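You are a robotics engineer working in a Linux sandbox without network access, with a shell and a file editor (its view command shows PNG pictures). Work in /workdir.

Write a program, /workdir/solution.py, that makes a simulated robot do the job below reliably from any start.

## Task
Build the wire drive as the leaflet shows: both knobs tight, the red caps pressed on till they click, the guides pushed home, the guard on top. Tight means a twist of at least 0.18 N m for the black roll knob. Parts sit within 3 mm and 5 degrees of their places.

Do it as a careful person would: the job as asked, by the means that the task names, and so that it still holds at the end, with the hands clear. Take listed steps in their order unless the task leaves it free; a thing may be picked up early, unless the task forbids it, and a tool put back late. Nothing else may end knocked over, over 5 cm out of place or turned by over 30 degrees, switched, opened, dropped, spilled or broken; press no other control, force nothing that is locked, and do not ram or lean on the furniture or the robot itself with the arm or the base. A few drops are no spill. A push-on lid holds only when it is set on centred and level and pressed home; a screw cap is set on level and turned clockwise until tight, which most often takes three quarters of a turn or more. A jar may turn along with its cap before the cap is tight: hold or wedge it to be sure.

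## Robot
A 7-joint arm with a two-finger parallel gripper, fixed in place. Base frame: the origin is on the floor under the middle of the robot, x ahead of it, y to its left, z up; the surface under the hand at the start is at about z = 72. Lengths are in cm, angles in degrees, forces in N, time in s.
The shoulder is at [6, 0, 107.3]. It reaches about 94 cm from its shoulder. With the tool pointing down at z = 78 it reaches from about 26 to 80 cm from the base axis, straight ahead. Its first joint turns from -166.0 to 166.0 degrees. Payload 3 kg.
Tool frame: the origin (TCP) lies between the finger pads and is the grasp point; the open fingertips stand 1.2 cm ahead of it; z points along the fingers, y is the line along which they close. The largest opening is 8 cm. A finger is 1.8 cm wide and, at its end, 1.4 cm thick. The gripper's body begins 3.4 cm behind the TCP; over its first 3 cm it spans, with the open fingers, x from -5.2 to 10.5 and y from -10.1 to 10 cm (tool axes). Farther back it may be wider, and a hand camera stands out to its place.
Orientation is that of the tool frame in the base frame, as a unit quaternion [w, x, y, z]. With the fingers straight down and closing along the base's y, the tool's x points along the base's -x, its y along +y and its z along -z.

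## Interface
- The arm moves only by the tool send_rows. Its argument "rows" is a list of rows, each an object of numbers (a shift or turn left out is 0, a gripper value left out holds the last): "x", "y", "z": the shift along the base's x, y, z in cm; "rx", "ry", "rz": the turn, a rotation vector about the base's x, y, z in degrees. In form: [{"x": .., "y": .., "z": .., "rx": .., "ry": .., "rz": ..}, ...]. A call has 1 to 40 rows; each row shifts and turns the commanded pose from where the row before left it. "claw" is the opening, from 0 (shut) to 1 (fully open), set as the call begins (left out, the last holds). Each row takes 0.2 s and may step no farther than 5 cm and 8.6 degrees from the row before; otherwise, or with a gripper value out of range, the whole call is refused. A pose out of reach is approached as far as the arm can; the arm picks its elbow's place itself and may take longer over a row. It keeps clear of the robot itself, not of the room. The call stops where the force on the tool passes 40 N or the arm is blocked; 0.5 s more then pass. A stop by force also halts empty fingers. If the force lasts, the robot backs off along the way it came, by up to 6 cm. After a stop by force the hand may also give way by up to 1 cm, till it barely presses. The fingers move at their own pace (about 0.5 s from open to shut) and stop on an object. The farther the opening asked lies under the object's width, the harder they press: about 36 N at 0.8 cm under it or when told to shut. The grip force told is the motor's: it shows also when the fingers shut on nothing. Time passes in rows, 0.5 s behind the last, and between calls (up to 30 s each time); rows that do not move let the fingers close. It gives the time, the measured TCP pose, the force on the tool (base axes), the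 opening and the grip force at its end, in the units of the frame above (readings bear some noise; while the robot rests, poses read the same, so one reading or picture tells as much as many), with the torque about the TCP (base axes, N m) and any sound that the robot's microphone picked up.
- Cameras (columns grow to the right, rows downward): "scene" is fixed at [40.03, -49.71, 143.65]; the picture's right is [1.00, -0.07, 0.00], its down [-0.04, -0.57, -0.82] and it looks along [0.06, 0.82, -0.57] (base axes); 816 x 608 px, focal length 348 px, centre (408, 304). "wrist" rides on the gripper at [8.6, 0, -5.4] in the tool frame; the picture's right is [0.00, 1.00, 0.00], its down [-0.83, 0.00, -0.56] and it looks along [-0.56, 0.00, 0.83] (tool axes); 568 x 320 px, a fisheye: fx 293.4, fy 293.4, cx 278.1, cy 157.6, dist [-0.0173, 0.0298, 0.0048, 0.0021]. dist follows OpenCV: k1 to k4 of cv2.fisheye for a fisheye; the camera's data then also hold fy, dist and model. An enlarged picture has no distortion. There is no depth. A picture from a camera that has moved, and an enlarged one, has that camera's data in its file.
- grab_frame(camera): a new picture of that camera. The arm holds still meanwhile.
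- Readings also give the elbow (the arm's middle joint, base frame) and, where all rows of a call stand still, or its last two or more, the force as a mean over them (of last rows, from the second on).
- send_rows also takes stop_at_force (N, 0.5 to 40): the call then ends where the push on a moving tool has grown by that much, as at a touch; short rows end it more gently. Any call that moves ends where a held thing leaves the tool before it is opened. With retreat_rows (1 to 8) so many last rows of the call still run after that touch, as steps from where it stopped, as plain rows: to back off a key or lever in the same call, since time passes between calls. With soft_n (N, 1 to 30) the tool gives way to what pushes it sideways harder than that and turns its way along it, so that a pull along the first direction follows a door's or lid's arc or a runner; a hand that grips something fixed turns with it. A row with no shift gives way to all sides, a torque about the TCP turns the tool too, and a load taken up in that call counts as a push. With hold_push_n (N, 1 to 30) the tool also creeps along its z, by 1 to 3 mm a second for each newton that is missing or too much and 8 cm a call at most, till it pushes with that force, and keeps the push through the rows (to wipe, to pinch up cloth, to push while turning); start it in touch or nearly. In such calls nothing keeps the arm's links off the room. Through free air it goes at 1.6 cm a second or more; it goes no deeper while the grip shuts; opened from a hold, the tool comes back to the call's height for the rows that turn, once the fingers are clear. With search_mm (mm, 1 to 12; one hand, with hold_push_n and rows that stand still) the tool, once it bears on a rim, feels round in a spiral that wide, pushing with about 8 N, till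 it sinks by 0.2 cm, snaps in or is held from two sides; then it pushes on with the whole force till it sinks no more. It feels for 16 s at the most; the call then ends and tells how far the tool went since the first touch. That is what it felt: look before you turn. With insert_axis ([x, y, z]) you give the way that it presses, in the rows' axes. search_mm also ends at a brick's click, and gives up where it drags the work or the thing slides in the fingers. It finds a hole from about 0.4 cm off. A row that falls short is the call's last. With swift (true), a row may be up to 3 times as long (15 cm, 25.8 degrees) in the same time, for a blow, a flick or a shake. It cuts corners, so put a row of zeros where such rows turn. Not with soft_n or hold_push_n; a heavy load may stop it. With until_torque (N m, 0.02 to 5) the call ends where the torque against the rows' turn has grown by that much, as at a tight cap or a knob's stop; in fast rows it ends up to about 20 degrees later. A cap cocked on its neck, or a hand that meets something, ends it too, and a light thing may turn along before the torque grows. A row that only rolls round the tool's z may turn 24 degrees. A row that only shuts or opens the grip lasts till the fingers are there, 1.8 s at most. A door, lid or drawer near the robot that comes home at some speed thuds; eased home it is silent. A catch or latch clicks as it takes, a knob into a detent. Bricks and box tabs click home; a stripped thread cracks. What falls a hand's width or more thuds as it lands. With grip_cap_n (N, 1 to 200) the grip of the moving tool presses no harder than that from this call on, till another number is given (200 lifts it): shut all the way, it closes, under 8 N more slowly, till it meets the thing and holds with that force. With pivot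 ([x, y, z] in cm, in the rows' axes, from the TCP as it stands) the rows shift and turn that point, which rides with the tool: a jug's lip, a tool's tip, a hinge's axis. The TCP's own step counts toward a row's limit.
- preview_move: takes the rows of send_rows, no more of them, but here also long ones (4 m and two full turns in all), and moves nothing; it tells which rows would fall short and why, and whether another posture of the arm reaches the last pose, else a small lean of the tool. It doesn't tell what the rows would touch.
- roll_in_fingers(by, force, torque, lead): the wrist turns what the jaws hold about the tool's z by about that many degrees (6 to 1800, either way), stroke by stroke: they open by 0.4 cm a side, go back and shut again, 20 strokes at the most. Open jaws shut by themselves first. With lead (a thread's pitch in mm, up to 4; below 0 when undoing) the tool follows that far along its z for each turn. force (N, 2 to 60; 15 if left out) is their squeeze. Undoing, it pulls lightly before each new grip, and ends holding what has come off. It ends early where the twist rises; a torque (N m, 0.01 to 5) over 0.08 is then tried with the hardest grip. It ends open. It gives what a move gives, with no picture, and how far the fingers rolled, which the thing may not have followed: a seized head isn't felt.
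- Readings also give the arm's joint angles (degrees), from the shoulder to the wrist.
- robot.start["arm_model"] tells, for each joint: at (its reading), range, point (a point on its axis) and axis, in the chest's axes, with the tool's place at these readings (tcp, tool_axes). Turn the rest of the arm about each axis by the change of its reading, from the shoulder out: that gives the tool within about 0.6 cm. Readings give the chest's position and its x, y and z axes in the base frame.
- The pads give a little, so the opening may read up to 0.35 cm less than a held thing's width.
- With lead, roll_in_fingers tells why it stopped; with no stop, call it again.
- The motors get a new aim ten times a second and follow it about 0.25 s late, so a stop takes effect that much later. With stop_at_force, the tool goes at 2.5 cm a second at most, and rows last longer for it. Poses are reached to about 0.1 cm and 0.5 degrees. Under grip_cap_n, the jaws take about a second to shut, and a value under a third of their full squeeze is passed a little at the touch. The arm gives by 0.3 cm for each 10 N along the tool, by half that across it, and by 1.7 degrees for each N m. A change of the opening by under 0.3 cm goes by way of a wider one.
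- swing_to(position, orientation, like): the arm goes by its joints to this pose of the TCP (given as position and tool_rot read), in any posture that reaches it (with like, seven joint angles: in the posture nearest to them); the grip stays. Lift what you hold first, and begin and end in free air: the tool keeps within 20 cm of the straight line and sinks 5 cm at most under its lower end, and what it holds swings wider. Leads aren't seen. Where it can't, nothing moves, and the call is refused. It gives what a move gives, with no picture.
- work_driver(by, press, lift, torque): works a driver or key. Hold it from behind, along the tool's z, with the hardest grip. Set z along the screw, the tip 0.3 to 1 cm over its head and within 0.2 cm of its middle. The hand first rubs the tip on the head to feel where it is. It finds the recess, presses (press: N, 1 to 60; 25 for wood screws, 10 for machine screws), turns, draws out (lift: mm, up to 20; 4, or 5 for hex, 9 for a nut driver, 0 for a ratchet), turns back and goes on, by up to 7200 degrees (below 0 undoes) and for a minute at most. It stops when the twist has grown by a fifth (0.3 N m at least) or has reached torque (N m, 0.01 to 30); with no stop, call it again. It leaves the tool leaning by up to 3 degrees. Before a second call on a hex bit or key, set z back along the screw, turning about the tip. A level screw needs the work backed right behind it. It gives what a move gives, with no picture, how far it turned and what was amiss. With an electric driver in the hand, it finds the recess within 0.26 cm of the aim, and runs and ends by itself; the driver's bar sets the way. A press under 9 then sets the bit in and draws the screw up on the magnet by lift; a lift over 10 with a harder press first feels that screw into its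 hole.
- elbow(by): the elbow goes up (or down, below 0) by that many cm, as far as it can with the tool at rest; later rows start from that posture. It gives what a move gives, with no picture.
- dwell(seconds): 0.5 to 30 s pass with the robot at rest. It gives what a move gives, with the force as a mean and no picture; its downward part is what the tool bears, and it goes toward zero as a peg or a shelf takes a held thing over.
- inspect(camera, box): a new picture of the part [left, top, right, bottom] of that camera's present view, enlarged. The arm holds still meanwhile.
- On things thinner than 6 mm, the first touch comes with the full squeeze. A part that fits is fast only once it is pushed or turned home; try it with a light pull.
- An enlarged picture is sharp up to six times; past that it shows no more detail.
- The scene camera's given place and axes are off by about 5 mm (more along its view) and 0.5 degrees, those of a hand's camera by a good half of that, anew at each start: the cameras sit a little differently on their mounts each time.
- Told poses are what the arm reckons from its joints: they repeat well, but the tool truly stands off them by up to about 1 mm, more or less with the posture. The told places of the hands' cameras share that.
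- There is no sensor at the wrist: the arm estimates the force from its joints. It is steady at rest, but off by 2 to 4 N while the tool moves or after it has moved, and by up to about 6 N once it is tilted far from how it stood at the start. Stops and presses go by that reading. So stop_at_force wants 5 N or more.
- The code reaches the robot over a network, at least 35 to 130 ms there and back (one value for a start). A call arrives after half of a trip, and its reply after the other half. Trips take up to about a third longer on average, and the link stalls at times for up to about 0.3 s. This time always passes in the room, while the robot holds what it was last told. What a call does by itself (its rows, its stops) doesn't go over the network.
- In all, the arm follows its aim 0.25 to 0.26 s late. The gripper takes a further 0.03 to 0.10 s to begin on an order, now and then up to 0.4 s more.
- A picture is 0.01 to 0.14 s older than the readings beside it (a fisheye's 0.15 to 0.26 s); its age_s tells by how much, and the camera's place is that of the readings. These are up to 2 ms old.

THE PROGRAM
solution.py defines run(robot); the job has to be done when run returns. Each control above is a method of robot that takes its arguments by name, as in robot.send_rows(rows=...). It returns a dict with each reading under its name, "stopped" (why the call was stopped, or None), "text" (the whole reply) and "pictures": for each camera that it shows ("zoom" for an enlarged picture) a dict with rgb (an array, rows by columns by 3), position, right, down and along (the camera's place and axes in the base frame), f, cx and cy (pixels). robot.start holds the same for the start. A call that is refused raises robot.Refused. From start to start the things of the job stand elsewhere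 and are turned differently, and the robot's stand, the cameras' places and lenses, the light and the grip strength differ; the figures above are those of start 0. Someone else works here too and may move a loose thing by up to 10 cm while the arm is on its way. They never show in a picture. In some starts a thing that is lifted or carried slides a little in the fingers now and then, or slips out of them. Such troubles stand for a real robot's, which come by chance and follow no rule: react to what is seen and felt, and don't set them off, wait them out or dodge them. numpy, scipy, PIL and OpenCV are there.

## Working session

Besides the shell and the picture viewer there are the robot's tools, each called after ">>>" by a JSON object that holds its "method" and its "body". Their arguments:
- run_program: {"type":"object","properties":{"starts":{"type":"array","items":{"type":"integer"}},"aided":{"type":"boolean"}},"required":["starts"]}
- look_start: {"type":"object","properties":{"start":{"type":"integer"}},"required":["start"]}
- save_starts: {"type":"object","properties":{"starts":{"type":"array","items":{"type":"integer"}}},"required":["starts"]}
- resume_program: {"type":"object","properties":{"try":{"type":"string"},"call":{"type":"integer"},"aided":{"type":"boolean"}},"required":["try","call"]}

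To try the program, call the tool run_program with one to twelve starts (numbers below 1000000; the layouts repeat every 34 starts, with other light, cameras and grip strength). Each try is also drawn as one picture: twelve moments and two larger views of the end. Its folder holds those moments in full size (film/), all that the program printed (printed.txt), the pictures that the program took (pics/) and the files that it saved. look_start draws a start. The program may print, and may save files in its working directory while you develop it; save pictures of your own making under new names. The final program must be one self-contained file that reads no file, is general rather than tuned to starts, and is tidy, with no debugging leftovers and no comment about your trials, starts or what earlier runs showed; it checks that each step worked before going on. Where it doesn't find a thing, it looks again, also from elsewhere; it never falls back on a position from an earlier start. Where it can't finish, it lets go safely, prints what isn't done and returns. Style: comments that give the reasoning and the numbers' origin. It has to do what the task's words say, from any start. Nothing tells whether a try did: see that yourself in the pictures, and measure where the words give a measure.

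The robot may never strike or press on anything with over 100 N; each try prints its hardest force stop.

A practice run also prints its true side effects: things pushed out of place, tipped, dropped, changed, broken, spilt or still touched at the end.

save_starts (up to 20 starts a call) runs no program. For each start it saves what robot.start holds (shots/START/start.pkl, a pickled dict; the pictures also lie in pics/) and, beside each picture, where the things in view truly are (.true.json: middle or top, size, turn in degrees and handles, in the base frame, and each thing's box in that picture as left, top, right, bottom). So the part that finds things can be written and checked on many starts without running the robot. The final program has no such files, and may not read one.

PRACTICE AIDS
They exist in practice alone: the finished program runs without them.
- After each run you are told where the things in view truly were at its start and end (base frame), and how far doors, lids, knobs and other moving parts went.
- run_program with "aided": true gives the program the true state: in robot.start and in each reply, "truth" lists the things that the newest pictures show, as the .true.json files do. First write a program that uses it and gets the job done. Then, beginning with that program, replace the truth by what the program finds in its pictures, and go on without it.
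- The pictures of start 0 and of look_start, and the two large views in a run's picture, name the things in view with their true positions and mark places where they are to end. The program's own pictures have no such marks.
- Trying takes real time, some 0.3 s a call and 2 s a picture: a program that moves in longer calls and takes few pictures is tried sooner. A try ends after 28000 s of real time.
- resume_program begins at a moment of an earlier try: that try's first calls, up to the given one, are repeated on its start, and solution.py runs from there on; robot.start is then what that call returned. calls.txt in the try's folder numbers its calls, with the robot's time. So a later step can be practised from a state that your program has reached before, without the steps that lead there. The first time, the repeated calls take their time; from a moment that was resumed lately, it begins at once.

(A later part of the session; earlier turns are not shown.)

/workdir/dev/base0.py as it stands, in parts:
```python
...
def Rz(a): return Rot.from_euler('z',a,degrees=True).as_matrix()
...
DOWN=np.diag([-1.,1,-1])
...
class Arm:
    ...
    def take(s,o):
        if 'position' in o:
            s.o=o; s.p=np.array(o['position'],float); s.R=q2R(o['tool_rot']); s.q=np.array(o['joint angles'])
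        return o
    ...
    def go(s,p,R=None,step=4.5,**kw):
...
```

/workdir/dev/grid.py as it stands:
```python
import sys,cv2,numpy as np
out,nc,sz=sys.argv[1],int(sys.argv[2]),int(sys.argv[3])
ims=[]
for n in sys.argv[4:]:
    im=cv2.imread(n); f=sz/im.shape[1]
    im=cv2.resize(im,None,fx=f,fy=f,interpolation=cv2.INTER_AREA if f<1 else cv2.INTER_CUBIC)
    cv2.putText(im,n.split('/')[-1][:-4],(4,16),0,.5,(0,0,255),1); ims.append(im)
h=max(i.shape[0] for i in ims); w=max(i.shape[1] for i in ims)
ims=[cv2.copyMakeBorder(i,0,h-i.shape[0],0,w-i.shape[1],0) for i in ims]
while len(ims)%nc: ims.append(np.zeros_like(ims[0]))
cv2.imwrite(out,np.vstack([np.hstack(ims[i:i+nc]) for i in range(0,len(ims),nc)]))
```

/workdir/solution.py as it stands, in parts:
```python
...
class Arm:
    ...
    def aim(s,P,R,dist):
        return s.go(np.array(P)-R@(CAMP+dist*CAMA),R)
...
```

View /workdir/v/a.png

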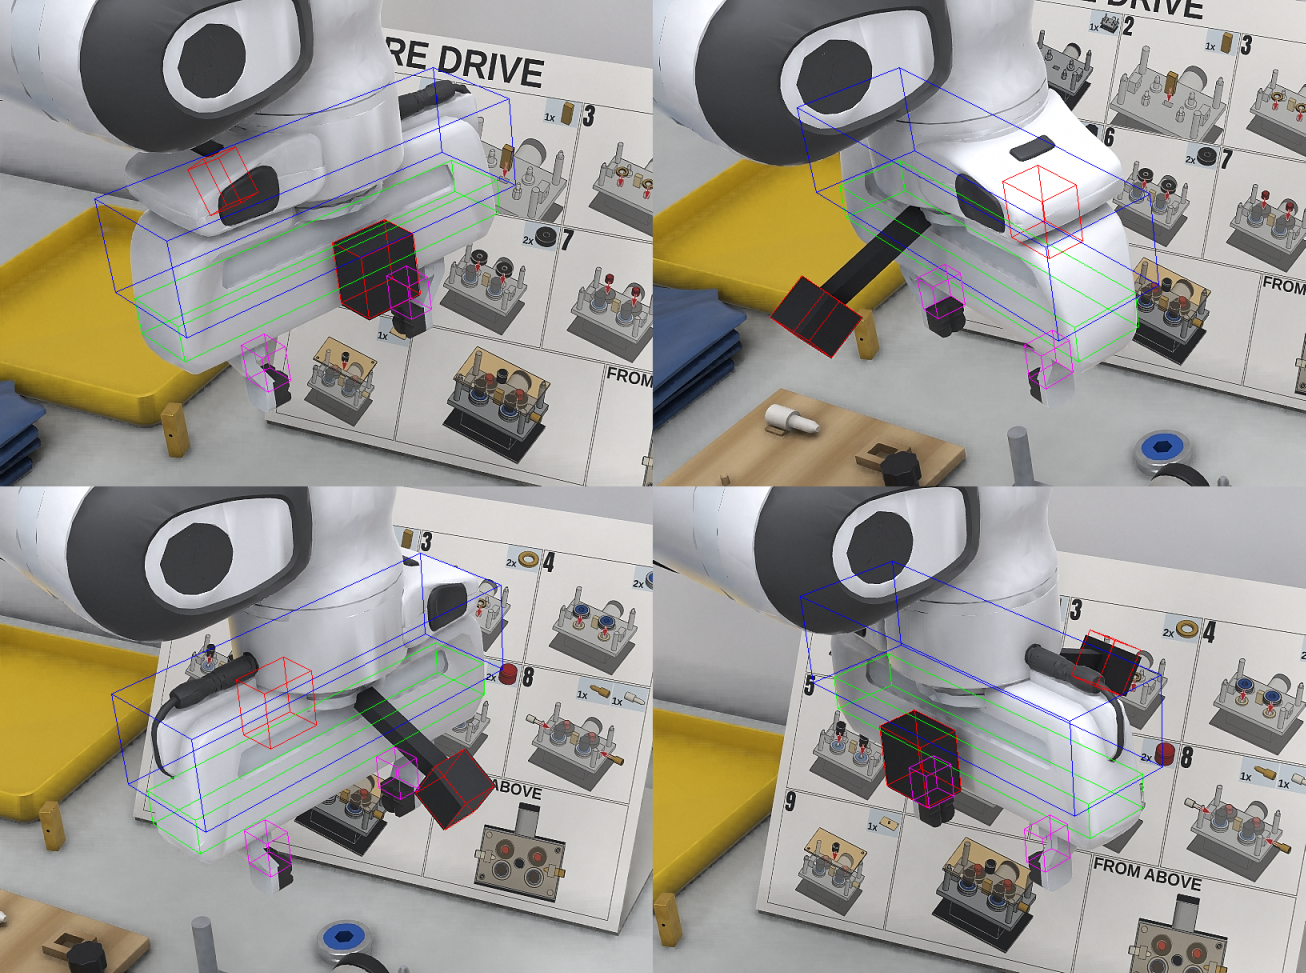

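```bash
cd /workdir
cat > dev/e3.py <<'E'
def run(robot):
    a=Arm(robot)
    def S(rows,tag,**kw):
        p0=a.p.copy(); R0=a.R.copy(); t0=a.o['t']; w=time.time()
        o=a.take(robot.send_rows(rows=rows,**kw))
        print(tag,'dp',np.round(a.p-p0,2),'dr',np.round(Rot.from_matrix(a.R@R0.T).as_rotvec(degrees=True),2),'F',o['wrist_force'],o['moment'],'dt',round(o['t']-t0,1),'real',round(time.time()-w,2),o['stopped'])
        return o
    R=Rz(10)@DOWN
    a.go([48,12,92],R)
    for i in range(3): S([{}],'zero')
    for i in range(4): S([{'x':.05}],'x.05')
    for i in range(4): S([{'x':-.05}],'x-.05')
    for i in range(3): S([{'y':.1}],'y.1')
    for i in range(3): S([{'z':-.1}],'z-.1')
    for i in range(3): S([{'rz':.3}],'rz.3')
    for i in range(3): S([{'ry':.3}],'ry.3')
    for k in range(3):
        a.go([50+k,14-2*k,90],R)
        for i in range(3): a.go([50+k,14-2*k,90],R)
    a.go([30,40,92],Rz(55)@DOWN)
    o=a.take(robot.elbow(by=20)); print(o['text'])
    a.go([55,-5,92],Rz(0)@DOWN)
    o=a.take(robot.elbow(by=20)); print(o['text'])
    for x in (28,30,31,32): print(x,robot.preview_move(rows=[{'x':x,'z':-3}])['text'])
    o=robot.preview_move(rows=[{'x':35,'z':-3}]); print(o)
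    # touch the table
    a.go([49,-.5,92],Rz(0)@DOWN,claw=0)
    a.go([49,-.5,74.5],Rz(0)@DOWN)
    o=S([{'z':-.2}]*10,'touch',stop_at_force=6); print(o['text'])
    for i in range(2): S([{}]*3,'zero')
    for i in range(3): S([{'z':-.1},{},{}],'z-.1'); print(a.p)
    for i in range(2): S([{}]*3,'zero')
    for i in range(6): S([{'z':.1},{},{}],'z.1'); print(a.p)
    o=S([{}]*10,'hold',hold_push_n=10); print(o['text'])
    for i in range(2): S([{}]*3,'zero')
    S([{'z':2}],'up')
    w=time.time();o=robot.grab_frame(camera='wrist'); print(time.time()-w,o.keys(),o['text'])
E
cat dev/base0.py dev/e3.py > solution.py
```

```text
(no output)
```

>>> {"method": "run_program", "body": {"starts": [2], "aided": true}}

```text
start 2: the program ran to its end; ended at 64 s after 66 calls; force stops 0; side effects: none; picture: runs/007_start2/film.png
truly, at the start (base frame, cm): wire drive housing middle [53.6, 22.1, 78.1], turned -46.0 degrees; brass thrust washer middle [21.4, 34.3, 74.2], turned -48.0 degrees; blue drive roll middle [39.3, 17.1, 72.6], turned 117.0 degrees; black pressure roll middle [43.8, 5.6, 72.6], turned 100.0 degrees; brass thrust washer middle [27.0, 28.1, 74.2], turned -48.0 degrees; blue drive roll middle [60.3, 35.0, 72.6], turned -47.0 degrees; black pressure roll middle [54.2, -5.9, 72.6], turned -80.0 degrees; white inlet guide middle [36.5, 47.5, 73.9], turned 42.0 degrees; brass outlet guide middle [62.2, 3.7, 73.9], turned -135.0 degrees; brass guide block middle [42.8, 56.6, 73.9], turned 59.0 degrees; amber guard middle [70.0, 11.3, 75.2], turned -45.0 degrees; black roll knob middle [42.6, 37.2, 74.6], turned -19.0 degrees; red axle cap middle [58.1, -11.6, 72.7], turned -140.0 degrees; black roll knob middle [31.9, 21.4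, 73.3], turned -139.0 degrees; red axle cap middle [48.6, 7.6, 72.7], turned 37.0 degrees; roll board middle [31.6, 37.9, 73.3], turned -48.0 degrees
truly, at the end (base frame, cm): wire drive housing middle [53.6, 22.1, 78.1], turned -46.0 degrees; brass thrust washer middle [21.4, 34.3, 74.2], turned -48.0 degrees; blue drive roll middle [39.3, 17.1, 72.6], turned 117.0 degrees; black pressure roll middle [43.8, 5.6, 72.6], turned 100.0 degrees; brass thrust washer middle [27.0, 28.1, 74.2], turned -48.0 degrees; blue drive roll middle [60.3, 35.0, 72.6], turned -47.0 degrees; black pressure roll middle [54.2, -5.9, 72.6], turned -80.0 degrees; white inlet guide middle [36.5, 47.5, 73.9], turned 42.0 degrees; brass outlet guide middle [62.2, 3.7, 73.9], turned -135.0 degrees; amber guard middle [70.0, 11.3, 75.2], turned -45.0 degrees; red axle cap middle [58.1, -11.6, 72.7], turned -140.0 degrees; black roll knob middle [31.9, 21.4, 73.3], turned -139.0 degrees; red axle cap middle [48.6, 7.6, 72.7], turned 37.0 degrees; guard board middle [65.1, 6.4, 73.1], turned -45.0 degrees; grey laundry tray middle [82.0, -9.9, 75.0], turned -135.0 degrees; blue work t-shirt middle [83.0, -7.7, 76.8], its own corners (two of the hem, then the upper outer ends) [[75.8, -1.6, 72.8], [85.1, -7.1, 72.6], [68.2, -11.1, 73.6], [82.4, 1.4, 72.5]], the middle of its top edge [88.6, -17.8, 72.9], 12% lying open
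manded pose now lies on the row's line, as far along as the tool got
zero dp [ 0.   -0.01  0.  ] dr [-0.   -0.11  0.  ] F [-0.6, 0.1, 0.5] [-0.11, 0.0, -0.02] dt 1.1 real 1.32 None
zero dp [0. 0. 0.] dr [0. 0. 0.] F [-0.7, -0.2, 0.1] [-0.06, 0.02, -0.04] dt 1.2 real 0.63 None
z-.1 dp [-0.02  0.01  0.  ] dr [0. 0. 0.] F [1.6, -0.2, 2.9] [-0.13, 0.07, -0.06] dt 1.1 real 0.91 None
[49.08 -0.59 73.23]
z-.1 dp [0. 0. 0.] dr [ 0.11  0.11 -0.  ] F [-1.0, -0.1, 6.4] [0.04, 0.09, -0.01] dt 1.1 real 0.77 None
[49.08 -0.59 73.23]
z-.1 dp [0. 0. 0.] dr [0. 0. 0.] F [-1.8, -1.1, 9.4] [0.12, 0.12, 0.0] dt 1.2 real 0.79 None
[49.08 -0.59 73.23]
zero dp [0. 0. 0.] dr [0. 0. 0.] F [-1.7, -0.9, 9.4] [0.1, 0.12, -0.02] dt 1.1 real 1.38 None
zero dp [0. 0. 0.] dr [0. 0. 0.] F [-1.9, -0.9, 9.3] [0.1, 0.12, 0.0] dt 1.2 real 0.92 None
z.1 dp [0. 0. 0.] dr [0. 0. 0.] F [-0.8, -1.3, 6.2] [0.15, 0.05, -0.02] dt 1.1 real 0.94 None
[49.08 -0.59 73.23]
z.1 dp [0. 0. 0.] dr [0. 0. 0.] F [0.1, -1.4, 3.7] [0.17, 0.08, -0.04] dt 1.2 real 0.9 None
[49.08 -0.59 73.23]
z.1 dp [0.   0.01 0.  ] dr [-0.11  0.    0.  ] F [-0.6, -0.1, 0.5] [-0.01, 0.02, 0.02] dt 1.1 real 0.87 None
[49.08 -0.58 73.23]
z.1 dp [-0.01 -0.01  0.1 ] dr [-0.   -0.11  0.  ] F [1.4, 0.6, -0.5] [-0.13, 0.26, 0.06] dt 1.1 real 1.22 None
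[49.07 -0.59 73.33]
z.1 dp [0.02 0.   0.1 ] dr [0. 0. 0.] F [0.6, -0.3, -0.7] [0.06, 0.12, 0.04] dt 1.2 real 0.63 None
[49.09 -0.59 73.43]
z.1 dp [ 0.   -0.02  0.1 ] dr [0. 0. 0.] F [0.0, 1.5, -1.0] [-0.18, -0.02, -0.03] dt 1.1 real 0.6 None
[49.09 -0.61 73.53]
hold dp [-0.04  0.01 -0.29] dr [ 0.11 -0.    0.  ] F [-3.1, -0.4, 10.9] [0.14, 0.09, 0.08] dt 2.6 real 1.54 None
t: 60.6
position: [49.05, -0.6, 73.24]
tool_rot: [0.001, 0.002, 1.0, 0.0]
wrist_force: [-3.1, -0.4, 10.9]
mean force: [-2.68, -0.19, 9.28]
moment: [0.14, 0.09, 0.08]
opening: 0.0
finger_force: 28.8
joint angles: [15.9, 29.3, -9.8, 144.1, 34.4, 8.4, -26.6]
elbow: [28.11, 4.79, 130.9]
joints allow a turn about the tool's z of: [170.0, -260.0]
chest position: [-0.02, -0.0, 107.3]
chest axes: [[1.0, 0.0, 0.0003], [0.0, 1.0, 0.0], [-0.0003, 0.0, 1.0]]
zero dp [0. 0. 0.] dr [0. 0. 0.] F [-3.0, -0.4, 11.0] [0.15, 0.09, 0.09] dt 1.1 real 1.43 None
zero dp [0. 0. 0.] dr [0. 0. 0.] F [-3.0, -0.4, 11.3] [0.16, 0.1, 0.1] dt 1.2 real 0.7 None
up dp [-0.02  0.01  1.6 ] dr [-0.11  0.   -0.  ] F [0.2, 0.7, -0.4] [-0.15, -0.07, 0.07] dt 0.7 real 0.48 None
1.8126540184020996 dict_keys(['stopped', 'text', 'taken', 'truth', 'pictures']) taken
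```

```bash
cd /workdir; R=$(ls -d runs/* | tail -1); grep -v -e '^chest' -e '^tool_rot' -e '^finger' -e '^opening' $R/printed.txt | cut -c1-420 | head -82
```

```text
go [48. 12. 92.] err [ 0.01 -0.01  0.01] [0.11 0.01 0.1 ] None [ 37.3  -4.2 -21.7 148.9  -2.5  35.    7.6] []
zero dp [-0.01  0.05  0.  ] dr [-0.1  -0.12 -0.  ] F [0.3, 0.3, -0.7] [-0.08, 0.15, -0.04] dt 0.7 real 0.4 None
zero dp [0. 0. 0.] dr [0. 0. 0.] F [0.3, 0.4, -0.6] [-0.1, 0.17, -0.04] dt 0.8 real 0.44 None
zero dp [0. 0. 0.] dr [0. 0. 0.] F [0.0, 0.1, -0.8] [-0.06, 0.11, -0.04] dt 0.7 real 0.39 None
x.05 dp [ 0.08 -0.02 -0.02] dr [0. 0. 0.] F [0.9, 0.4, -0.8] [-0.08, 0.22, -0.04] dt 0.8 real 0.46 None
x.05 dp [0.   0.   0.01] dr [0. 0. 0.] F [0.5, 0.2, -0.1] [-0.13, 0.2, -0.02] dt 0.7 real 1.22 None
x.05 dp [0.15 0.02 0.  ] dr [0. 0. 0.] F [-1.3, -0.2, 0.3] [-0.08, 0.02, 0.01] dt 0.8 real 0.53 None
x.05 dp [-0.01  0.    0.  ] dr [0. 0. 0.] F [-1.8, 0.2, 0.6] [-0.16, -0.04, 0.01] dt 0.7 real 0.43 None
x-.05 dp [0. 0. 0.] dr [0. 0. 0.] F [-1.6, 0.4, 0.7] [-0.15, -0.04, -0.01] dt 0.7 real 0.41 None
x-.05 dp [-0.1   0.08  0.02] dr [0. 0. 0.] F [-0.1, -0.5, 1.0] [-0.06, 0.03, 0.0] dt 0.8 real 0.42 None
x-.05 dp [-0.05 -0.13  0.  ] dr [0. 0. 0.] F [-1.5, 0.3, 0.7] [-0.18, -0.15, 0.02] dt 0.7 real 0.42 None
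x-.05 dp [-0.08  0.06  0.01] dr [0. 0. 0.] F [0.6, 0.0, -0.1] [-0.04, -0.01, -0.04] dt 0.8 real 0.42 None
y.1 dp [ 0.04  0.09 -0.01] dr [0. 0. 0.] F [-0.3, 0.3, 0.3] [-0.14, -0.05, -0.08] dt 0.7 real 1.02 None
y.1 dp [0.06 0.1  0.01] dr [0. 0. 0.] F [0.2, -0.1, 0.7] [-0.05, -0.02, -0.04] dt 0.7 real 0.39 None
y.1 dp [-0.07  0.14 -0.04] dr [0. 0. 0.] F [-0.8, 0.7, -1.2] [-0.11, -0.19, 0.1] dt 0.8 real 0.43 None
z-.1 dp [-0.02 -0.02 -0.11] dr [0. 0. 0.] F [-0.7, 0.1, -0.9] [-0.05, -0.06, 0.06] dt 0.7 real 0.43 None
z-.1 dp [ 0.01  0.   -0.08] dr [0. 0. 0.] F [0.6, 0.7, -0.4] [-0.15, 0.1, 0.12] dt 0.8 real 0.44 None
z-.1 dp [ 0.   -0.01 -0.11] dr [0. 0. 0.] F [0.6, -0.7, 0.3] [0.08, 0.16, 0.13] dt 0.7 real 0.56 None
rz.3 dp [0.   0.   0.01] dr [0. 0. 0.] F [0.7, -0.5, 0.7] [0.07, 0.19, 0.15] dt 0.8 real 0.52 None
rz.3 dp [-0.01  0.    0.  ] dr [-0.    0.    0.46] F [0.0, -0.4, -0.9] [0.12, 0.13, 0.09] dt 0.7 real 1.13 None
rz.3 dp [0. 0. 0.] dr [0. 0. 0.] F [0.2, -0.5, -0.7] [0.14, 0.16, 0.09] dt 0.7 real 0.47 None
ry.3 dp [0.01 0.   0.  ] dr [0.19 0.48 0.7 ] F [-0.6, 0.9, 0.7] [-0.13, 0.01, 0.07] dt 0.8 real 0.42 None
ry.3 dp [ 0.   -0.01  0.  ] dr [ 0.11  0.01 -0.11] F [-0.3, 0.7, 1.1] [-0.12, 0.06, 0.12] dt 0.7 real 0.42 None
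ry.3 dp [0.04 0.02 0.01] dr [-0.29  0.66  0.  ] F [0.9, -0.2, -0.1] [0.07, 0.12, 0.07] dt 0.8 real 0.42 None
go [50. 14. 90.] err [-0.01 -0.01 -0.05] [ 0.    0.   -0.24] None [ 38.3   2.7 -20.4 144.7   1.8  32.7   6.6] []
go [50. 14. 90.] err [-0.02 -0.02  0.04] [0.  0.  0.1] None [ 38.2   2.6 -20.4 144.7   1.7  32.9   6.3] []
go [50. 14. 90.] err [-0.02 -0.02  0.04] [0.  0.  0.1] None [ 38.2   2.6 -20.4 144.7   1.7  32.9   6.3] []
go [50. 14. 90.] err [ 0.02  0.08 -0.07] [0.  0.  0.1] None [ 38.3   2.9 -20.3 144.6   1.9  32.8   6.2] []
go [51. 12. 90.] err [-0.05 -0.02  0.05] [ 0.1   0.12 -0.36] None [ 36.6   3.2 -21.4 143.9   2.3  33.1   3.6] []
go [51. 12. 90.] err [ 0.06 -0.03 -0.05] [-0.19 -0.48  0.21] None [ 36.6   3.3 -21.4 144.1   1.7  32.4   3.6] []
go [51. 12. 90.] err [-0.03  0.    0.06] [0.   0.   0.21] None [ 36.5   3.2 -21.4 144.    2.2  33.1   3.2] []
go [51. 12. 90.] err [-0.04 -0.02 -0.06] [ 0.    0.   -0.36] None [ 36.5   3.4 -21.4 144.    2.3  32.9   3.7] []
go [52. 10. 90.] err [0.11 0.02 0.03] [0.11 0.01 0.21] None [ 34.8   4.2 -22.3 142.7   3.1  33.5  -0.2] []
go [52. 10. 90.] err [-0.12 -0.03 -0.02] [ 0.11  0.01 -0.36] None [ 34.8   4.  -22.3 143.1   2.9  33.2   0.6] []
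go [52. 10. 90.] err [ 0.06  0.07 -0.02] [0.11 0.01 0.21] None [ 34.8   4.3 -22.2 142.8   3.   33.3   0. ] []
go [52. 10. 90.] err [ 0.04 -0.03 -0.01] [-0.48  0.19  0.1 ] None [ 34.8   4.2 -22.3 142.7   2.3  33.6   0.6] []
go [30. 40. 92.] err [ 0.07 -0.01  0.01] [ 0.1   0.31 -0.23] None [ 55.9   0.5   3.  143.3   0.5  36.3   3.7] []
t: 32.5
position: [30.07, 39.98, 92.01]
wrist_force: [-0.9, 0.1, -0.2]
moment: [-0.16, 0.03, 0.16]
joint angles: [55.9, 0.5, 3.0, 143.3, 0.4, 36.3, 3.7]
elbow: [10.41, 7.29, 138.79]
out of reach, approached as far as the arm can: row 1
go [55. -5. 92.] err [-0.06  0.12 -0.03] [0.   0.   0.34] None [ 26.5   5.  -32.  138.4   4.4  37.4  -9.1] []
t: 37.1
position: [54.93, -4.89, 91.96]
wrist_force: [-0.3, 0.4, 0.5]
moment: [0.08, -0.01, -0.01]
joint angles: [26.5, 5.0, -32.0, 138.4, 4.4, 37.4, -9.2]
elbow: [16.61, 0.41, 138.2]
out of reach, approached as far as the arm can: row 1
28 every row is in reach
30 every row is in reach
31 every row is in reach
32 every row is in reach
{'stopped': None, 'text': 'would fall short: row 1 (row 1: the arm is stretched; short by 3.4 cm and 0.0 degrees; no clear posture reaches the last pose from here; it does with the tool turned by [0.0, -30.0, 0.0] degrees about the base axes)', 'would fall short': 'row 1 (row 1: the arm is stretched; short by 3.4 cm and 0.0 degrees; no clear posture reaches the last pose from here; it does with the tool turned by [0.
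go [49.  -0.5 92. ] err [-0.03 -0.02  0.03] [-0.11 -0.11 -0.23] None [ 28.3  -5.8 -29.6 150.1  -5.1  35.    3.2] []
go [49.  -0.5 74.5] err [ 0.01 -0.01 -0.01] [-0.11  0.   -0.23] None [ 18.4  27.  -12.4 145.2  33.3  10.  -25.4] []
touch dp [ 0.09 -0.08 -1.26] dr [0. 0. 0.] F [-0.5, 0.5, 0.7] [-0.1, 0.05, -0.01] dt 2.4 real 1.27 stopped in row 9: the force on the tool changed by as much as was asked; the commanded pose now lies on the row's line, as far along as the tool got
t: 43.2
position: [49.1, -0.59, 73.23]
wrist_force: [-0.5, 0.5, 0.7]
moment: [-0.1, 0.05, -0.01]
joint angles: [16.0, 29.3, -10.0, 144.1, 34.5, 8.5, -26.7]
elbow: [28.1, 4.9, 130.9]
joints allow a turn about the tool's z of: [170.0, -260.0]
stopped in row 9: the force on the tool changed by as much as was asked; the commanded pose now lies on the row's line, as far along as the tool got
zero dp [ 0.   -0.01  0.  ] dr [-0.   -0.11  0.  ] F [-0.6, 0.1, 0.5] [-0.11, 0.0, -0.02] dt 1.1 real 1.32 None
zero dp [0. 0. 0.] dr [0. 0. 0.] F [-0.7, -0.2, 0.1] [-0.06, 0.02, -0.04] dt 1.2 real 0.63 None
z-.1 dp [-0.02  0.01  0.  ] dr [0. 0. 0.] F [1.6, -0.2, 2.9] [-0.13, 0.07, -0.06] dt 1.1 real 0.91 None
[49.08 -0.59 73.23]
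z-.1 dp [0. 0. 0.] dr [ 0.11  0.11 -0.  ] F [-1.0, -0.1, 6.4] [0.04, 0.09, -0.01] dt 1.1 real 0.77 None
[49.08 -0.59 73.23]
z-.1 dp [0. 0. 0.] dr [0. 0. 0.] F [-1.8, -1.1, 9.4] [0.12, 0.12, 0.0] dt 1.2 real 0.79 None
[49.08 -0.59 73.23]
zero dp [0. 0. 0.] dr [0. 0. 0.] F [-1.7, -0.9, 9.4] [0.1, 0.12, -0.02] dt 1.1 real 1.38 None
zero dp [0. 0. 0.] dr [0. 0. 0.] F [-1.9, -0.9, 9.3] [0.1, 0.12, 0.0] dt 1.2 real 0.92 None
z.1 dp [0. 0. 0.] dr [0. 0. 0.] F [-0.8, -1.3, 6.2] [0.15, 0.05, -0.02] dt 1.1 real 0.94 None
[49.08 -0.59 73.23]
z.1 dp [0. 0. 0.] dr [0. 0. 0.] F [0.1, -1.4, 3.7] [0.17, 0.08, -0.04] dt 1.2 real 0.9 None
[49.08 -0.59 73.23]
```

```bash
cd /workdir; mkdir -p src
cat > src/10_geometry.py <<'E'


# ---------------------------------------------------------------------------
# Geometry (cm and degrees throughout)
# ---------------------------------------------------------------------------

EX, EY, EZ = np.eye(3)


def turn(vector):
    """Rotation matrix of a rotation vector given in degrees."""
    return Rotation.from_rotvec(vector, degrees=True).as_matrix()


def turn_vector(matrix):
    return Rotation.from_matrix(matrix).as_rotvec(degrees=True)


def unit(v):
    return v / (np.linalg.norm(v, axis=-1, keepdims=True) + 1e-12)


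def wrap(angle, period=360):
    return (angle + period / 2) % period - period / 2


def heading(v):
    return np.degrees(np.arctan2(v[1], v[0]))


def angle_between(a, b):
    return np.degrees(np.arccos(np.clip(unit(a) @ unit(b), -1, 1)))


def shortest_turn(a, b):
    """The smallest rotation that takes direction a to direction b."""
    axis = np.cross(a, b)
    if np.linalg.norm(axis) < 1e-6:
        axis = np.cross(a, EX if abs(a[0]) < 0.9 else EY)
    return turn(unit(axis) * angle_between(a, b))


class Pose:
    """A rigid placement: pose * pose chains them, pose(points) maps points."""

    def __init__(self, p=(0, 0, 0), R=np.eye(3)):
        self.p, self.R = np.array(p, float), np.array(R, float)

    def __mul__(self, other):
        return Pose(self(other.p), self.R @ other.R)

    def __call__(self, points):
        return np.asarray(points, float) @ self.R.T + self.p

    def local(self, points):
        return (np.asarray(points, float) - self.p) @ self.R

    def inverse(self):
        return Pose(-self.p @ self.R, self.R.T)

    def shifted(self, by):
        return Pose(self.p + by, self.R)

    @property
    def axis(self):
        return self.R[:, 2]

    @property
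    def yaw(self):
        return heading(self.R[:, 0])


def level(p, yaw=0.0):
    return Pose(p, turn(EZ * yaw))


class Solid:
    """A box, or a cylinder along its z, given by its middle and half sizes."""

    def __init__(self, pose, half, is_round=False):
        self.pose, self.half, self.is_round = pose, np.array(half, float), is_round

    def placed(self, pose):
        return Solid(pose * self.pose, self.half, self.is_round)

    def distance(self, points):
        """Signed distance of points from the surface, below zero inside."""
        q = self.pose.local(points)
        if self.is_round:
            d = np.stack([np.hypot(q[..., 0], q[..., 1]), abs(q[..., 2])], -1) - self.half[1:]
        else:
            d = abs(q) - self.half
        return np.linalg.norm(np.maximum(d, 0), axis=-1) + np.minimum(d.max(-1), 0)

    def hides(self, points, eye, grow=-0.02):
        """Which points it hides from the eye. It is shrunk a little so that
        its own edges stay visible."""
        o, half = self.pose.local(points), self.half + grow
        d = unit(self.pose.local(eye) - o)
        d = np.where(abs(d) < 1e-9, 1e-9, d)
        t0, t1 = (-half - o) / d, (half - o) / d
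        enter, leave = np.minimum(t0, t1), np.maximum(t0, t1)
        if self.is_round:
            a, b = (d[:, :2] ** 2).sum(1), (o[:, :2] * d[:, :2]).sum(1)
            root = np.sqrt(np.maximum(b * b - a * ((o[:, :2] ** 2).sum(1) - half[0] ** 2), 0))
            enter[:, :2], leave[:, :2] = ((-b - root) / a)[:, None], ((-b + root) / a)[:, None]
        return np.maximum(enter.max(1), 0) < leave.min(1)

    def skin(self, spacing):
        """Points on its surface, about `spacing` apart."""
        ticks = [np.linspace(-h, h, int(np.ceil(2 * h / spacing)) + 1) for h in self.half]
        if self.is_round:
            r = self.half[0]
            walls = [ring(r, z, max(8, int(7 * r / spacing)))[:, :3] for z in ticks[2]]
            return self.pose(np.vstack(walls + [[EZ * self.half[2], -EZ * self.half[2]]]))
        grid = np.stack(np.meshgrid(*ticks), -1).reshape(-1, 3)
        return self.pose(grid[(abs(grid) > self.half - 1e-6).any(1)])


def box(x, y, z):
    """A box from its (from, to) spans along x, y and z."""
    spans = np.array([x, y, z], float)
    return Solid(Pose(spans.mean(1)), abs(spans[:, 1] - spans[:, 0]) / 2)


def cylinder(radius, z0, z1, x=0.0, y=0.0):
    return Solid(Pose([x, y, (z0 + z1) / 2]), [radius, radius, abs(z1 - z0) / 2], True)


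# Edges are arrays with one row for each sample: its point, then its direction.

def line(a, b, n):
    a, b = np.array(a, float), np.array(b, float)
    along = 0.05 + 0.9 * (np.arange(n) + 0.5) / n       # corners are left out
    return np.c_[a + along[:, None] * (b - a), np.tile(unit(b - a), (n, 1))]


def polygon(corners, z, n):
    return np.vstack([line([*a, z], [*b, z], n) for a, b in zip(corners, np.roll(corners, -1, 0))])


def rectangle(x, y, z, n):
    return polygon([(x[0], y[0]), (x[1], y[0]), (x[1], y[1]), (x[0], y[1])], z, n)


def hexagon(across_flats, z, n, x=0.0, y=0.0):
    """Its corners point along y."""
    t = np.radians(np.arange(30, 390, 60))
    return polygon(across_flats / 3 ** 0.5 * np.c_[np.cos(t), np.sin(t)] + [x, y], z, n)


def ring(radius, z, n, x=0.0, y=0.0):
    t = np.arange(n) * 2 * np.pi / n
    c, s = np.cos(t), np.sin(t)
    return np.c_[x + radius * c, y + radius * s, z + 0 * t, -s, c, 0 * t]


def flanks(eye, radius, z0, z1, n, x=0.0, y=0.0):
    """The two lines along which an upright cylinder's wall turns from the eye."""
    d = eye[:2] - [x, y]
    towards, spread = np.arctan2(d[1], d[0]), np.arccos(min(1, radius / (np.hypot(*d) + 1e-9)))
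    feet = [(x + radius * np.cos(t), y + radius * np.sin(t)) for t in (towards - spread, towards + spread)]
    return np.vstack([line([*foot, z0], [*foot, z1], n) for foot in feet])


def moved_edges(pose, edges):
    return np.c_[pose(edges[:, :3]), edges[:, 3:] @ pose.R.T]
E
cat > src/00_head.py <<'E'
"""Builds the wire drive in the leaflet's order."""

import cv2
import numpy as np
from scipy.spatial.transform import Rotation
E
cat > src/20_view.py <<'E'


# ---------------------------------------------------------------------------
# Pictures
# ---------------------------------------------------------------------------

class View:
    """One picture with its camera. `tool` is the hand's pose for wrist pictures."""

    def __init__(self, picture, tool=None):
        self.rgb = picture["rgb"]
        self.f, self.centre = picture["f"], np.array([picture["cx"], picture["cy"]])
        self.fisheye = picture.get("dist")
        axes = np.array([picture[k] for k in ("right", "down", "along")], float).T
        self.told = self.camera = Pose(picture["position"], Rotation.from_matrix(axes).as_matrix())
        self.tool = tool
        self.size = np.array(self.rgb.shape[1::-1])

    def remounted(self, correction):
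        """Corrects the camera's told place by a pose given in the tool frame."""
        self.camera = self.tool * correction * self.tool.inverse() * self.told
        return self

    @property
    def eye(self):
        return self.camera.p

    def pixels(self, points):
        q = self.camera.local(points)
        if self.fisheye is None:
            return self.centre + self.f * q[..., :2] / np.maximum(q[..., 2:], 1e-3)
        angle = np.arctan2(np.linalg.norm(q[..., :2], axis=-1), q[..., 2])
        bent = angle * (1 + sum(k * angle ** (2 * i + 2) for i, k in enumerate(self.fisheye)))
        return self.centre + self.f * bent[..., None] * unit(q[..., :2])

    def inside(self, pixels, border=3):
        return ((pixels > border) & (pixels < self.size - 1 - border)).all(-1)

    def on_plane(self, pixels, z):
        """Where the rays of an undistorted picture meet the level plane at z."""
        q = (np.asarray(pixels, float) - self.centre) / self.f
        rays = np.concatenate([q, np.ones_like(q[..., :1])], -1) @ self.camera.R.T
        return self.eye + rays * (z - self.eye[2]) / np.minimum(rays[..., 2:], -1e-3)

    def scale(self, point):
        """Pixels per cm at that point."""
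        return self.f / max(self.camera.local(point)[2], 1.0)

    @cached_property
    def smooth(self):
        # The root evens out contrast, so that edges between dark faces count too.
        return cv2.GaussianBlur(np.sqrt(self.rgb.astype(np.float32) + 4), (0, 0), 1.0)

    def project_edges(self, edges):
        """Pixels of edge samples and the edges' normals in the picture."""
        at = self.pixels(edges[..., :3])
        along = unit(self.pixels(edges[..., :3] + 0.01 * edges[..., 3:]) - at)
        return at, along[..., ::-1] * [1, -1]

    def find_edges(self, at, normal, reach):
        """Distance along each normal to the best edge within reach, and its strength."""
        steps = np.arange(-reach - 1, reach + 1.01, 0.5)
        across = at[:, None] + steps[:, None] * normal[:, None]
        along = (normal[:, ::-1] * [1, -1])[:, None]
        profile = np.mean([sample(self.smooth, across + k * along, cv2.INTER_CUBIC) for k in (-2, 0, 2)], 0)
        slope = np.linalg.norm(profile[:, 2:] - profile[:, :-2], axis=2)
        mid = slope[:, 1:-1]
        merit = ((mid >= slope[:, 2:]) & (mid > slope[:, :-2])) * mid * np.exp(-(steps[2:-2] / reach) ** 2)
        rows, best = np.arange(len(at)), merit.argmax(1)
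        before, peak, after = (slope[rows, best + k] for k in range(3))
        fine = np.clip(0.25 * (before - after) / np.minimum(before - 2 * peak + after, -1e-6), -0.25, 0.25)
        return steps[best + 2] + fine, peak * (merit.max(1) > 0)


def sample(image, pixels, how=cv2.INTER_LINEAR):
    """The image's values at a two-dimensional array of pixels."""
    return cv2.remap(image, np.clip(pixels, -9, 9999).astype(np.float32), None, how, borderMode=cv2.BORDER_REPLICATE)
E
sed -i 's/^import cv2/from functools import cached_property\n\nimport cv2/' src/00_head.py
cat > src/50_arm.py <<'E'


# ---------------------------------------------------------------------------
# The arm
# ---------------------------------------------------------------------------

DOWN = np.diag([-1.0, 1.0, -1.0])      # fingers down, the camera looking towards +x
ROW_SHIFT, ROW_TURN, MAX_ROWS = 4.5, 8.3, 40    # just inside the limits of send_rows
FULL_OPENING = 8.0


def tool_axes(yaw, pitch=0.0, roll=0.0):
    """Fingers down and the camera looking along yaw; pitch > 0 lifts the camera."""
    return turn(EZ * yaw) @ turn(EY * pitch) @ turn(EX * roll) @ DOWN


def tool_yaw(R):
    return heading(R[:, 1]) - 90


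class Kinematics:
    """The arm's joints, to tell what it can reach and where its wrist then is."""

    def __init__(self, start):
        model = start["arm_model"]
        chest = Pose(start["chest position"], np.array(start["chest axes"]).T)
        self.at, self.limits = np.array(model["at"]), np.array(model["range"])
        self.points = chest(model["point"])
        self.axes = unit(np.array(model["axis"])) @ chest.R.T
        self.tool = chest * Pose(model["tcp"], np.array(model["tool_axes"]).T)
        self.shoulder = self.points[1]

    def bearing(self, point):
        return heading(point - self.shoulder)

    def radius(self, point):
        return np.hypot(*(point - self.shoulder)[:2])

    def twist(self, pose):
        """The tool's yaw, unwrapped so that the last joint stays within its range,
        whose middle is 45 degrees left of the arm's own bearing."""
        middle = self.bearing(pose.p) + 45
        return middle + wrap(tool_yaw(pose.R) - middle)

    def forward(self, q):
        R, p = np.tile(np.eye(3), (len(q), 1, 1)), np.zeros((len(q), 3))
        points, axes = [], []
        for j in range(7):
            points.append(R @ self.points[j] + p)
            axes.append(R @ self.axes[j])
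            R = R @ turn((q[:, j, None] - self.at[j]) * self.axes[j])
            p = points[-1] - R @ self.points[j]
        return R @ self.tool.p + p, R @ self.tool.R, np.stack(points, 1), np.stack(axes, 1)

    def solve(self, poses):
        """For each pose: whether it is in easy reach, and the wrist's and elbow's places."""
        goal_p, goal_R = np.array([t.p for t in poses]), np.array([t.R for t in poses])
        # Begin elbow-up, in the upright plane through the goal.
        q = np.array([[self.bearing(t.p), 30, 0, 100, 0, 50, self.bearing(t.p) - self.twist(t)] for t in poses])
        low, high = self.limits[:, 0] + 4, self.limits[:, 1] - 4
        low[3] = 38     # at 27 degrees the elbow is stretched straight
        ease = np.array([1, 1, 0.4, 1, 1, 1, 1])    # keeps the elbow from swinging out
        for _ in range(30):
            p, R, points, axes = self.forward(q)
            miss = np.c_[goal_p - p, 20 * np.radians(turn_vector(goal_R @ R.transpose(0, 2, 1)))]
            J = np.concatenate([np.cross(axes, p[:, None] - points), 20 * axes], 2) * ease[:, None]
            pull = np.linalg.solve(J.transpose(0, 2, 1) @ J + np.eye(6), miss[..., None])
            step = np.degrees((J @ pull)[..., 0]) * ease
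            q = np.clip(q + step / np.maximum(1, abs(step).max(1, keepdims=True) / 15), low, high)
        return np.linalg.norm(miss, axis=1) < 0.15, points[:, 5], points[:, 3]


class Arm:
    """Sends the rows, and keeps the latest readings and the commanded pose."""

    def __init__(self, robot):
        self.robot = robot
        self.joints = Kinematics(robot.start)
        self.read(robot.start)
        self.aim = self.pose
        self.lens = View(robot.start["pictures"]["wrist"])
        self.lens.camera = self.pose.inverse() * self.lens.told      # kept in the tool frame
        self.mount = Pose()
        self.sounds = []

    def read(self, reply):
        w, x, y, z = reply["tool_rot"]
        self.pose = Pose(reply["position"], Rotation.from_quat([x, y, z, w]).as_matrix())
        self.force = np.array(reply.get("mean force", reply["wrist_force"]))
        self.opening = reply["opening"]
        self.reply = reply

    def call(self, control, aim=None, **arguments):
        """Runs a control. Rows count from the commanded pose, which is `aim` if all went
        as sent. Otherwise it is reckoned from the measured pose and the arm's give."""
        self.read(getattr(self.robot, control)(**arguments))
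        give = self.pose.R @ (self.force @ self.pose.R * [0.015, 0.015, 0.03])
        felt = self.pose.shifted(-give if np.linalg.norm(self.force) > 3.5 else 0)
        if aim is None or self.reply["stopped"] or np.linalg.norm(aim.p - felt.p) > 0.3:
            self.aim = felt
        else:
            # Joint friction scatters single readings, so they are only blended in.
            self.aim = blend(aim, felt, 0.2)
        return self.reply

    def between(self, a, b, step=ROW_SHIFT):
        """Poses from a to b, one for each row, turning the way the last joint allows."""
        yaw_a, yaw_b = self.joints.twist(a), self.joints.twist(b)
        lean_a = turn(-EZ * yaw_a) @ a.R
        lean = turn_vector(turn(-EZ * yaw_b) @ b.R @ lean_a.T)
        n = int(np.ceil(max(1, np.linalg.norm(b.p - a.p) / step,
                            np.hypot(yaw_b - yaw_a, np.linalg.norm(lean)) * 1.1 / ROW_TURN)))
        return [Pose(a.p + f * (b.p - a.p), turn(EZ * (yaw_a + f * (yaw_b - yaw_a))) @ turn(f * lean) @ lean_a)
                for f in np.arange(1, n + 1) / n]

    def rows(self, poses):
        steps = [np.r_[b.p - a.p, turn_vector(b.R @ a.R.T)] for a, b in zip([self.aim] + poses, poses)]
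        return [dict(zip(("x", "y", "z", "rx", "ry", "rz"), step.tolist())) for step in steps]

    def move(self, *goals, step=ROW_SHIFT, settle=0, **options):
        """Goes through the goals in straight lines. True unless it was stopped."""
        poses = []
        for a, b in zip((self.aim,) + goals, goals):
            poses += self.between(a, b, step)
        poses += [goals[-1]] * settle
        rows = self.rows(poses)
        for i in range(0, len(rows), MAX_ROWS):
            if self.call("send_rows", poses[i:i + MAX_ROWS][-1], rows=rows[i:i + MAX_ROWS], **options)["stopped"]:
                return False
        return True

    def set_opening(self, width, **options):
        claw = float(np.clip(width / FULL_OPENING, 0, 1))
        self.call("send_rows", self.aim, rows=[{}], claw=claw, **options)
        return self.opening

    def picture(self, point, radius):
        """An enlarged wrist picture of what lies within `radius` of the point."""
        target = self.pose.local(point)
        half = max(self.lens.f * np.arctan(radius / np.linalg.norm(target - self.lens.eye)), self.lens.size[0] / 12)
        middle = np.clip(self.lens.pixels(target), 20, self.lens.size - 20)
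        # The box has to stay within the frame; the enlargement is square about its middle.
        half = np.minimum(half, np.minimum(middle, self.lens.size - middle))
        reply = self.robot.inspect(camera="wrist", box=np.r_[middle - half, middle + half].tolist())
        return View(reply["pictures"]["zoom"], self.pose).remounted(self.mount)


def blend(a, b, share):
    return Pose(a.p + share * (b.p - a.p), turn(share * turn_vector(b.R @ a.R.T)) @ a.R)
E
cat > dev/collect.py <<'E'

import pickle,time
def run(robot):
    arm=Arm(robot); K=arm.joints; T=robot.start['truth']; D={'truth':list(T),'start':robot.start}
    def shot(name,P,r):
        v=arm.picture(P,r); D[name]=dict(rgb=v.rgb,f=v.f,cx=v.centre[0],cy=v.centre[1],position=v.told.p,right=v.told.R[:,0],down=v.told.R[:,1],along=v.told.R[:,2],tcp=arm.pose.p,R=arm.pose.R,q=arm.reply['joint angles'],opening=arm.opening,P=P)
        for t in arm.reply.get('truth',[]):
            if not any(t['name']==u['name'] and t['centre']==u['centre'] for u in D['truth']): D['truth'].append(t)
    def go(cands,**kw):
        ok=K.solve(cands)[0]
        if not ok.any(): print('unreachable',cands[0].p); return False
        g=cands[int(np.argmax(ok))]
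        if not arm.move(g,settle=1,**kw) or np.linalg.norm(arm.pose.p-g.p)>.3: print('short',g.p,arm.pose.p,arm.reply['stopped'],arm.reply['joint angles'])
        return True
    def aimed(P,d,yaw,pitch=0):
        R=tool_axes(yaw,pitch); return Pose(P-R@(arm.lens.eye+d*arm.lens.camera.axis),R)
    G=[t for t in T if t['name']=='amber guard'][0]; ty=round(G['yaw']/45)*45
    F=level([*G['centre'][:2],72],ty)*Pose([-22,-7,0])
    for i,(u,v) in enumerate([(-22,-11),(-22,10),(0,10),(0,-11),(24,-11),(24,10)]):
        P=F([u,v,0])
        go([aimed(P,d,ty+90+dy,p) for dy in (0,-20,20,-45,45,-90,90) for p in (20,10,0,-10) for d in (38,)])
        shot(f's{i}',P,24)
    H=[t for t in T if 'housing' in t['name']][0]; c=level(H['centre'],H['yaw'])([0,-2.85,1])
    for i,dy in enumerate([0,90,180,-90]):
        if go([aimed(c,22,K.bearing(c)+dy+e,p) for p in(0,15) for e in (0,-20,20)]): shot(f'h{i}',c,9.5)
        if i==0:
            arm.set_opening(4); shot('f4',arm.pose([0,0,.3]),3.8)
            arm.set_opening(8); shot('f8',arm.pose([0,0,.3]),6.5)
    i=0
    for t in sorted(D['truth'],key=lambda t:K.bearing(np.array(t['centre']))):
        if not any(k in t['name'] for k in ['washer','roll','guide','amber','knob','cap']) or 'board' in t['name']: continue
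        c=np.array(t['centre']); b=K.bearing(c); out=turn(EZ*b)@EX
        for j,dy in enumerate([0,70] if i%2 else [70,0]):
            if j and not (t['tilt'] or 'block' in t['name']): continue
            if go([Pose([*(c-k*out)[:2],89.5],tool_axes(b+dy)) for k in [max(0,c@(F.R[:,1])-F.p@F.R[:,1]-12)+e for e in (0,3,6,9,12,-4,-8)]]):
                shot(f'p{i:02d}_{j}',c,3.6 if 'amber' not in t['name'] else 10.5); D[f'p{i:02d}_{j}']['thing']=t
        i+=1
    pickle.dump(D,open('data.pkl','wb'))
E
cat > dev/build.sh <<'E'
#!/bin/bash
cd /workdir; cat src/*.py "$@" > solution.py; cat src/*.py > dev/lib.py; python3 -c "import ast;ast.parse(open('solution.py').read())"
E
chmod +x dev/build.sh; dev/build.sh dev/collect.py
python3 - <<'E'
import sys,pickle,time; sys.path.insert(0,'/workdir/dev')
from lib import *
d=pickle.load(open('/workdir/shots/2/start.pkl','rb')); K=Kinematics(d)
for pitch,yaw in [(0,0),(15,180),(25,180),(35,180),(45,180),(45,0),(-30,0),(45,90),(-30,90)]:
    rs=np.arange(15,92,1.); t=time.time(); ok,w,e=K.solve([Pose([6+r,0,73.3],tool_axes(yaw,pitch)) for r in rs]); print(pitch,yaw,''.join('#' if o else '.' for o in ok),rs[ok].min(),rs[ok].max(),round(time.time()-t,2))
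E
```

```text
0 0 ..............###################################################............ 29.0 79.0 0.02
15 180 .....................################################################........ 36.0 83.0 0.03
25 180 .................................######################################...... 48.0 85.0 0.02
35 180 .............................................############################.... 60.0 87.0 0.02
45 180 ........................................................#################.... 71.0 87.0 0.02
45 0 ###############################################.............................. 15.0 61.0 0.02
-30 0 ........................................################################..... 55.0 86.0 0.02
45 90 ##############################################################............... 15.0 76.0 0.02
-30 90 ...############################################################.............. 18.0 77.0 0.02
```

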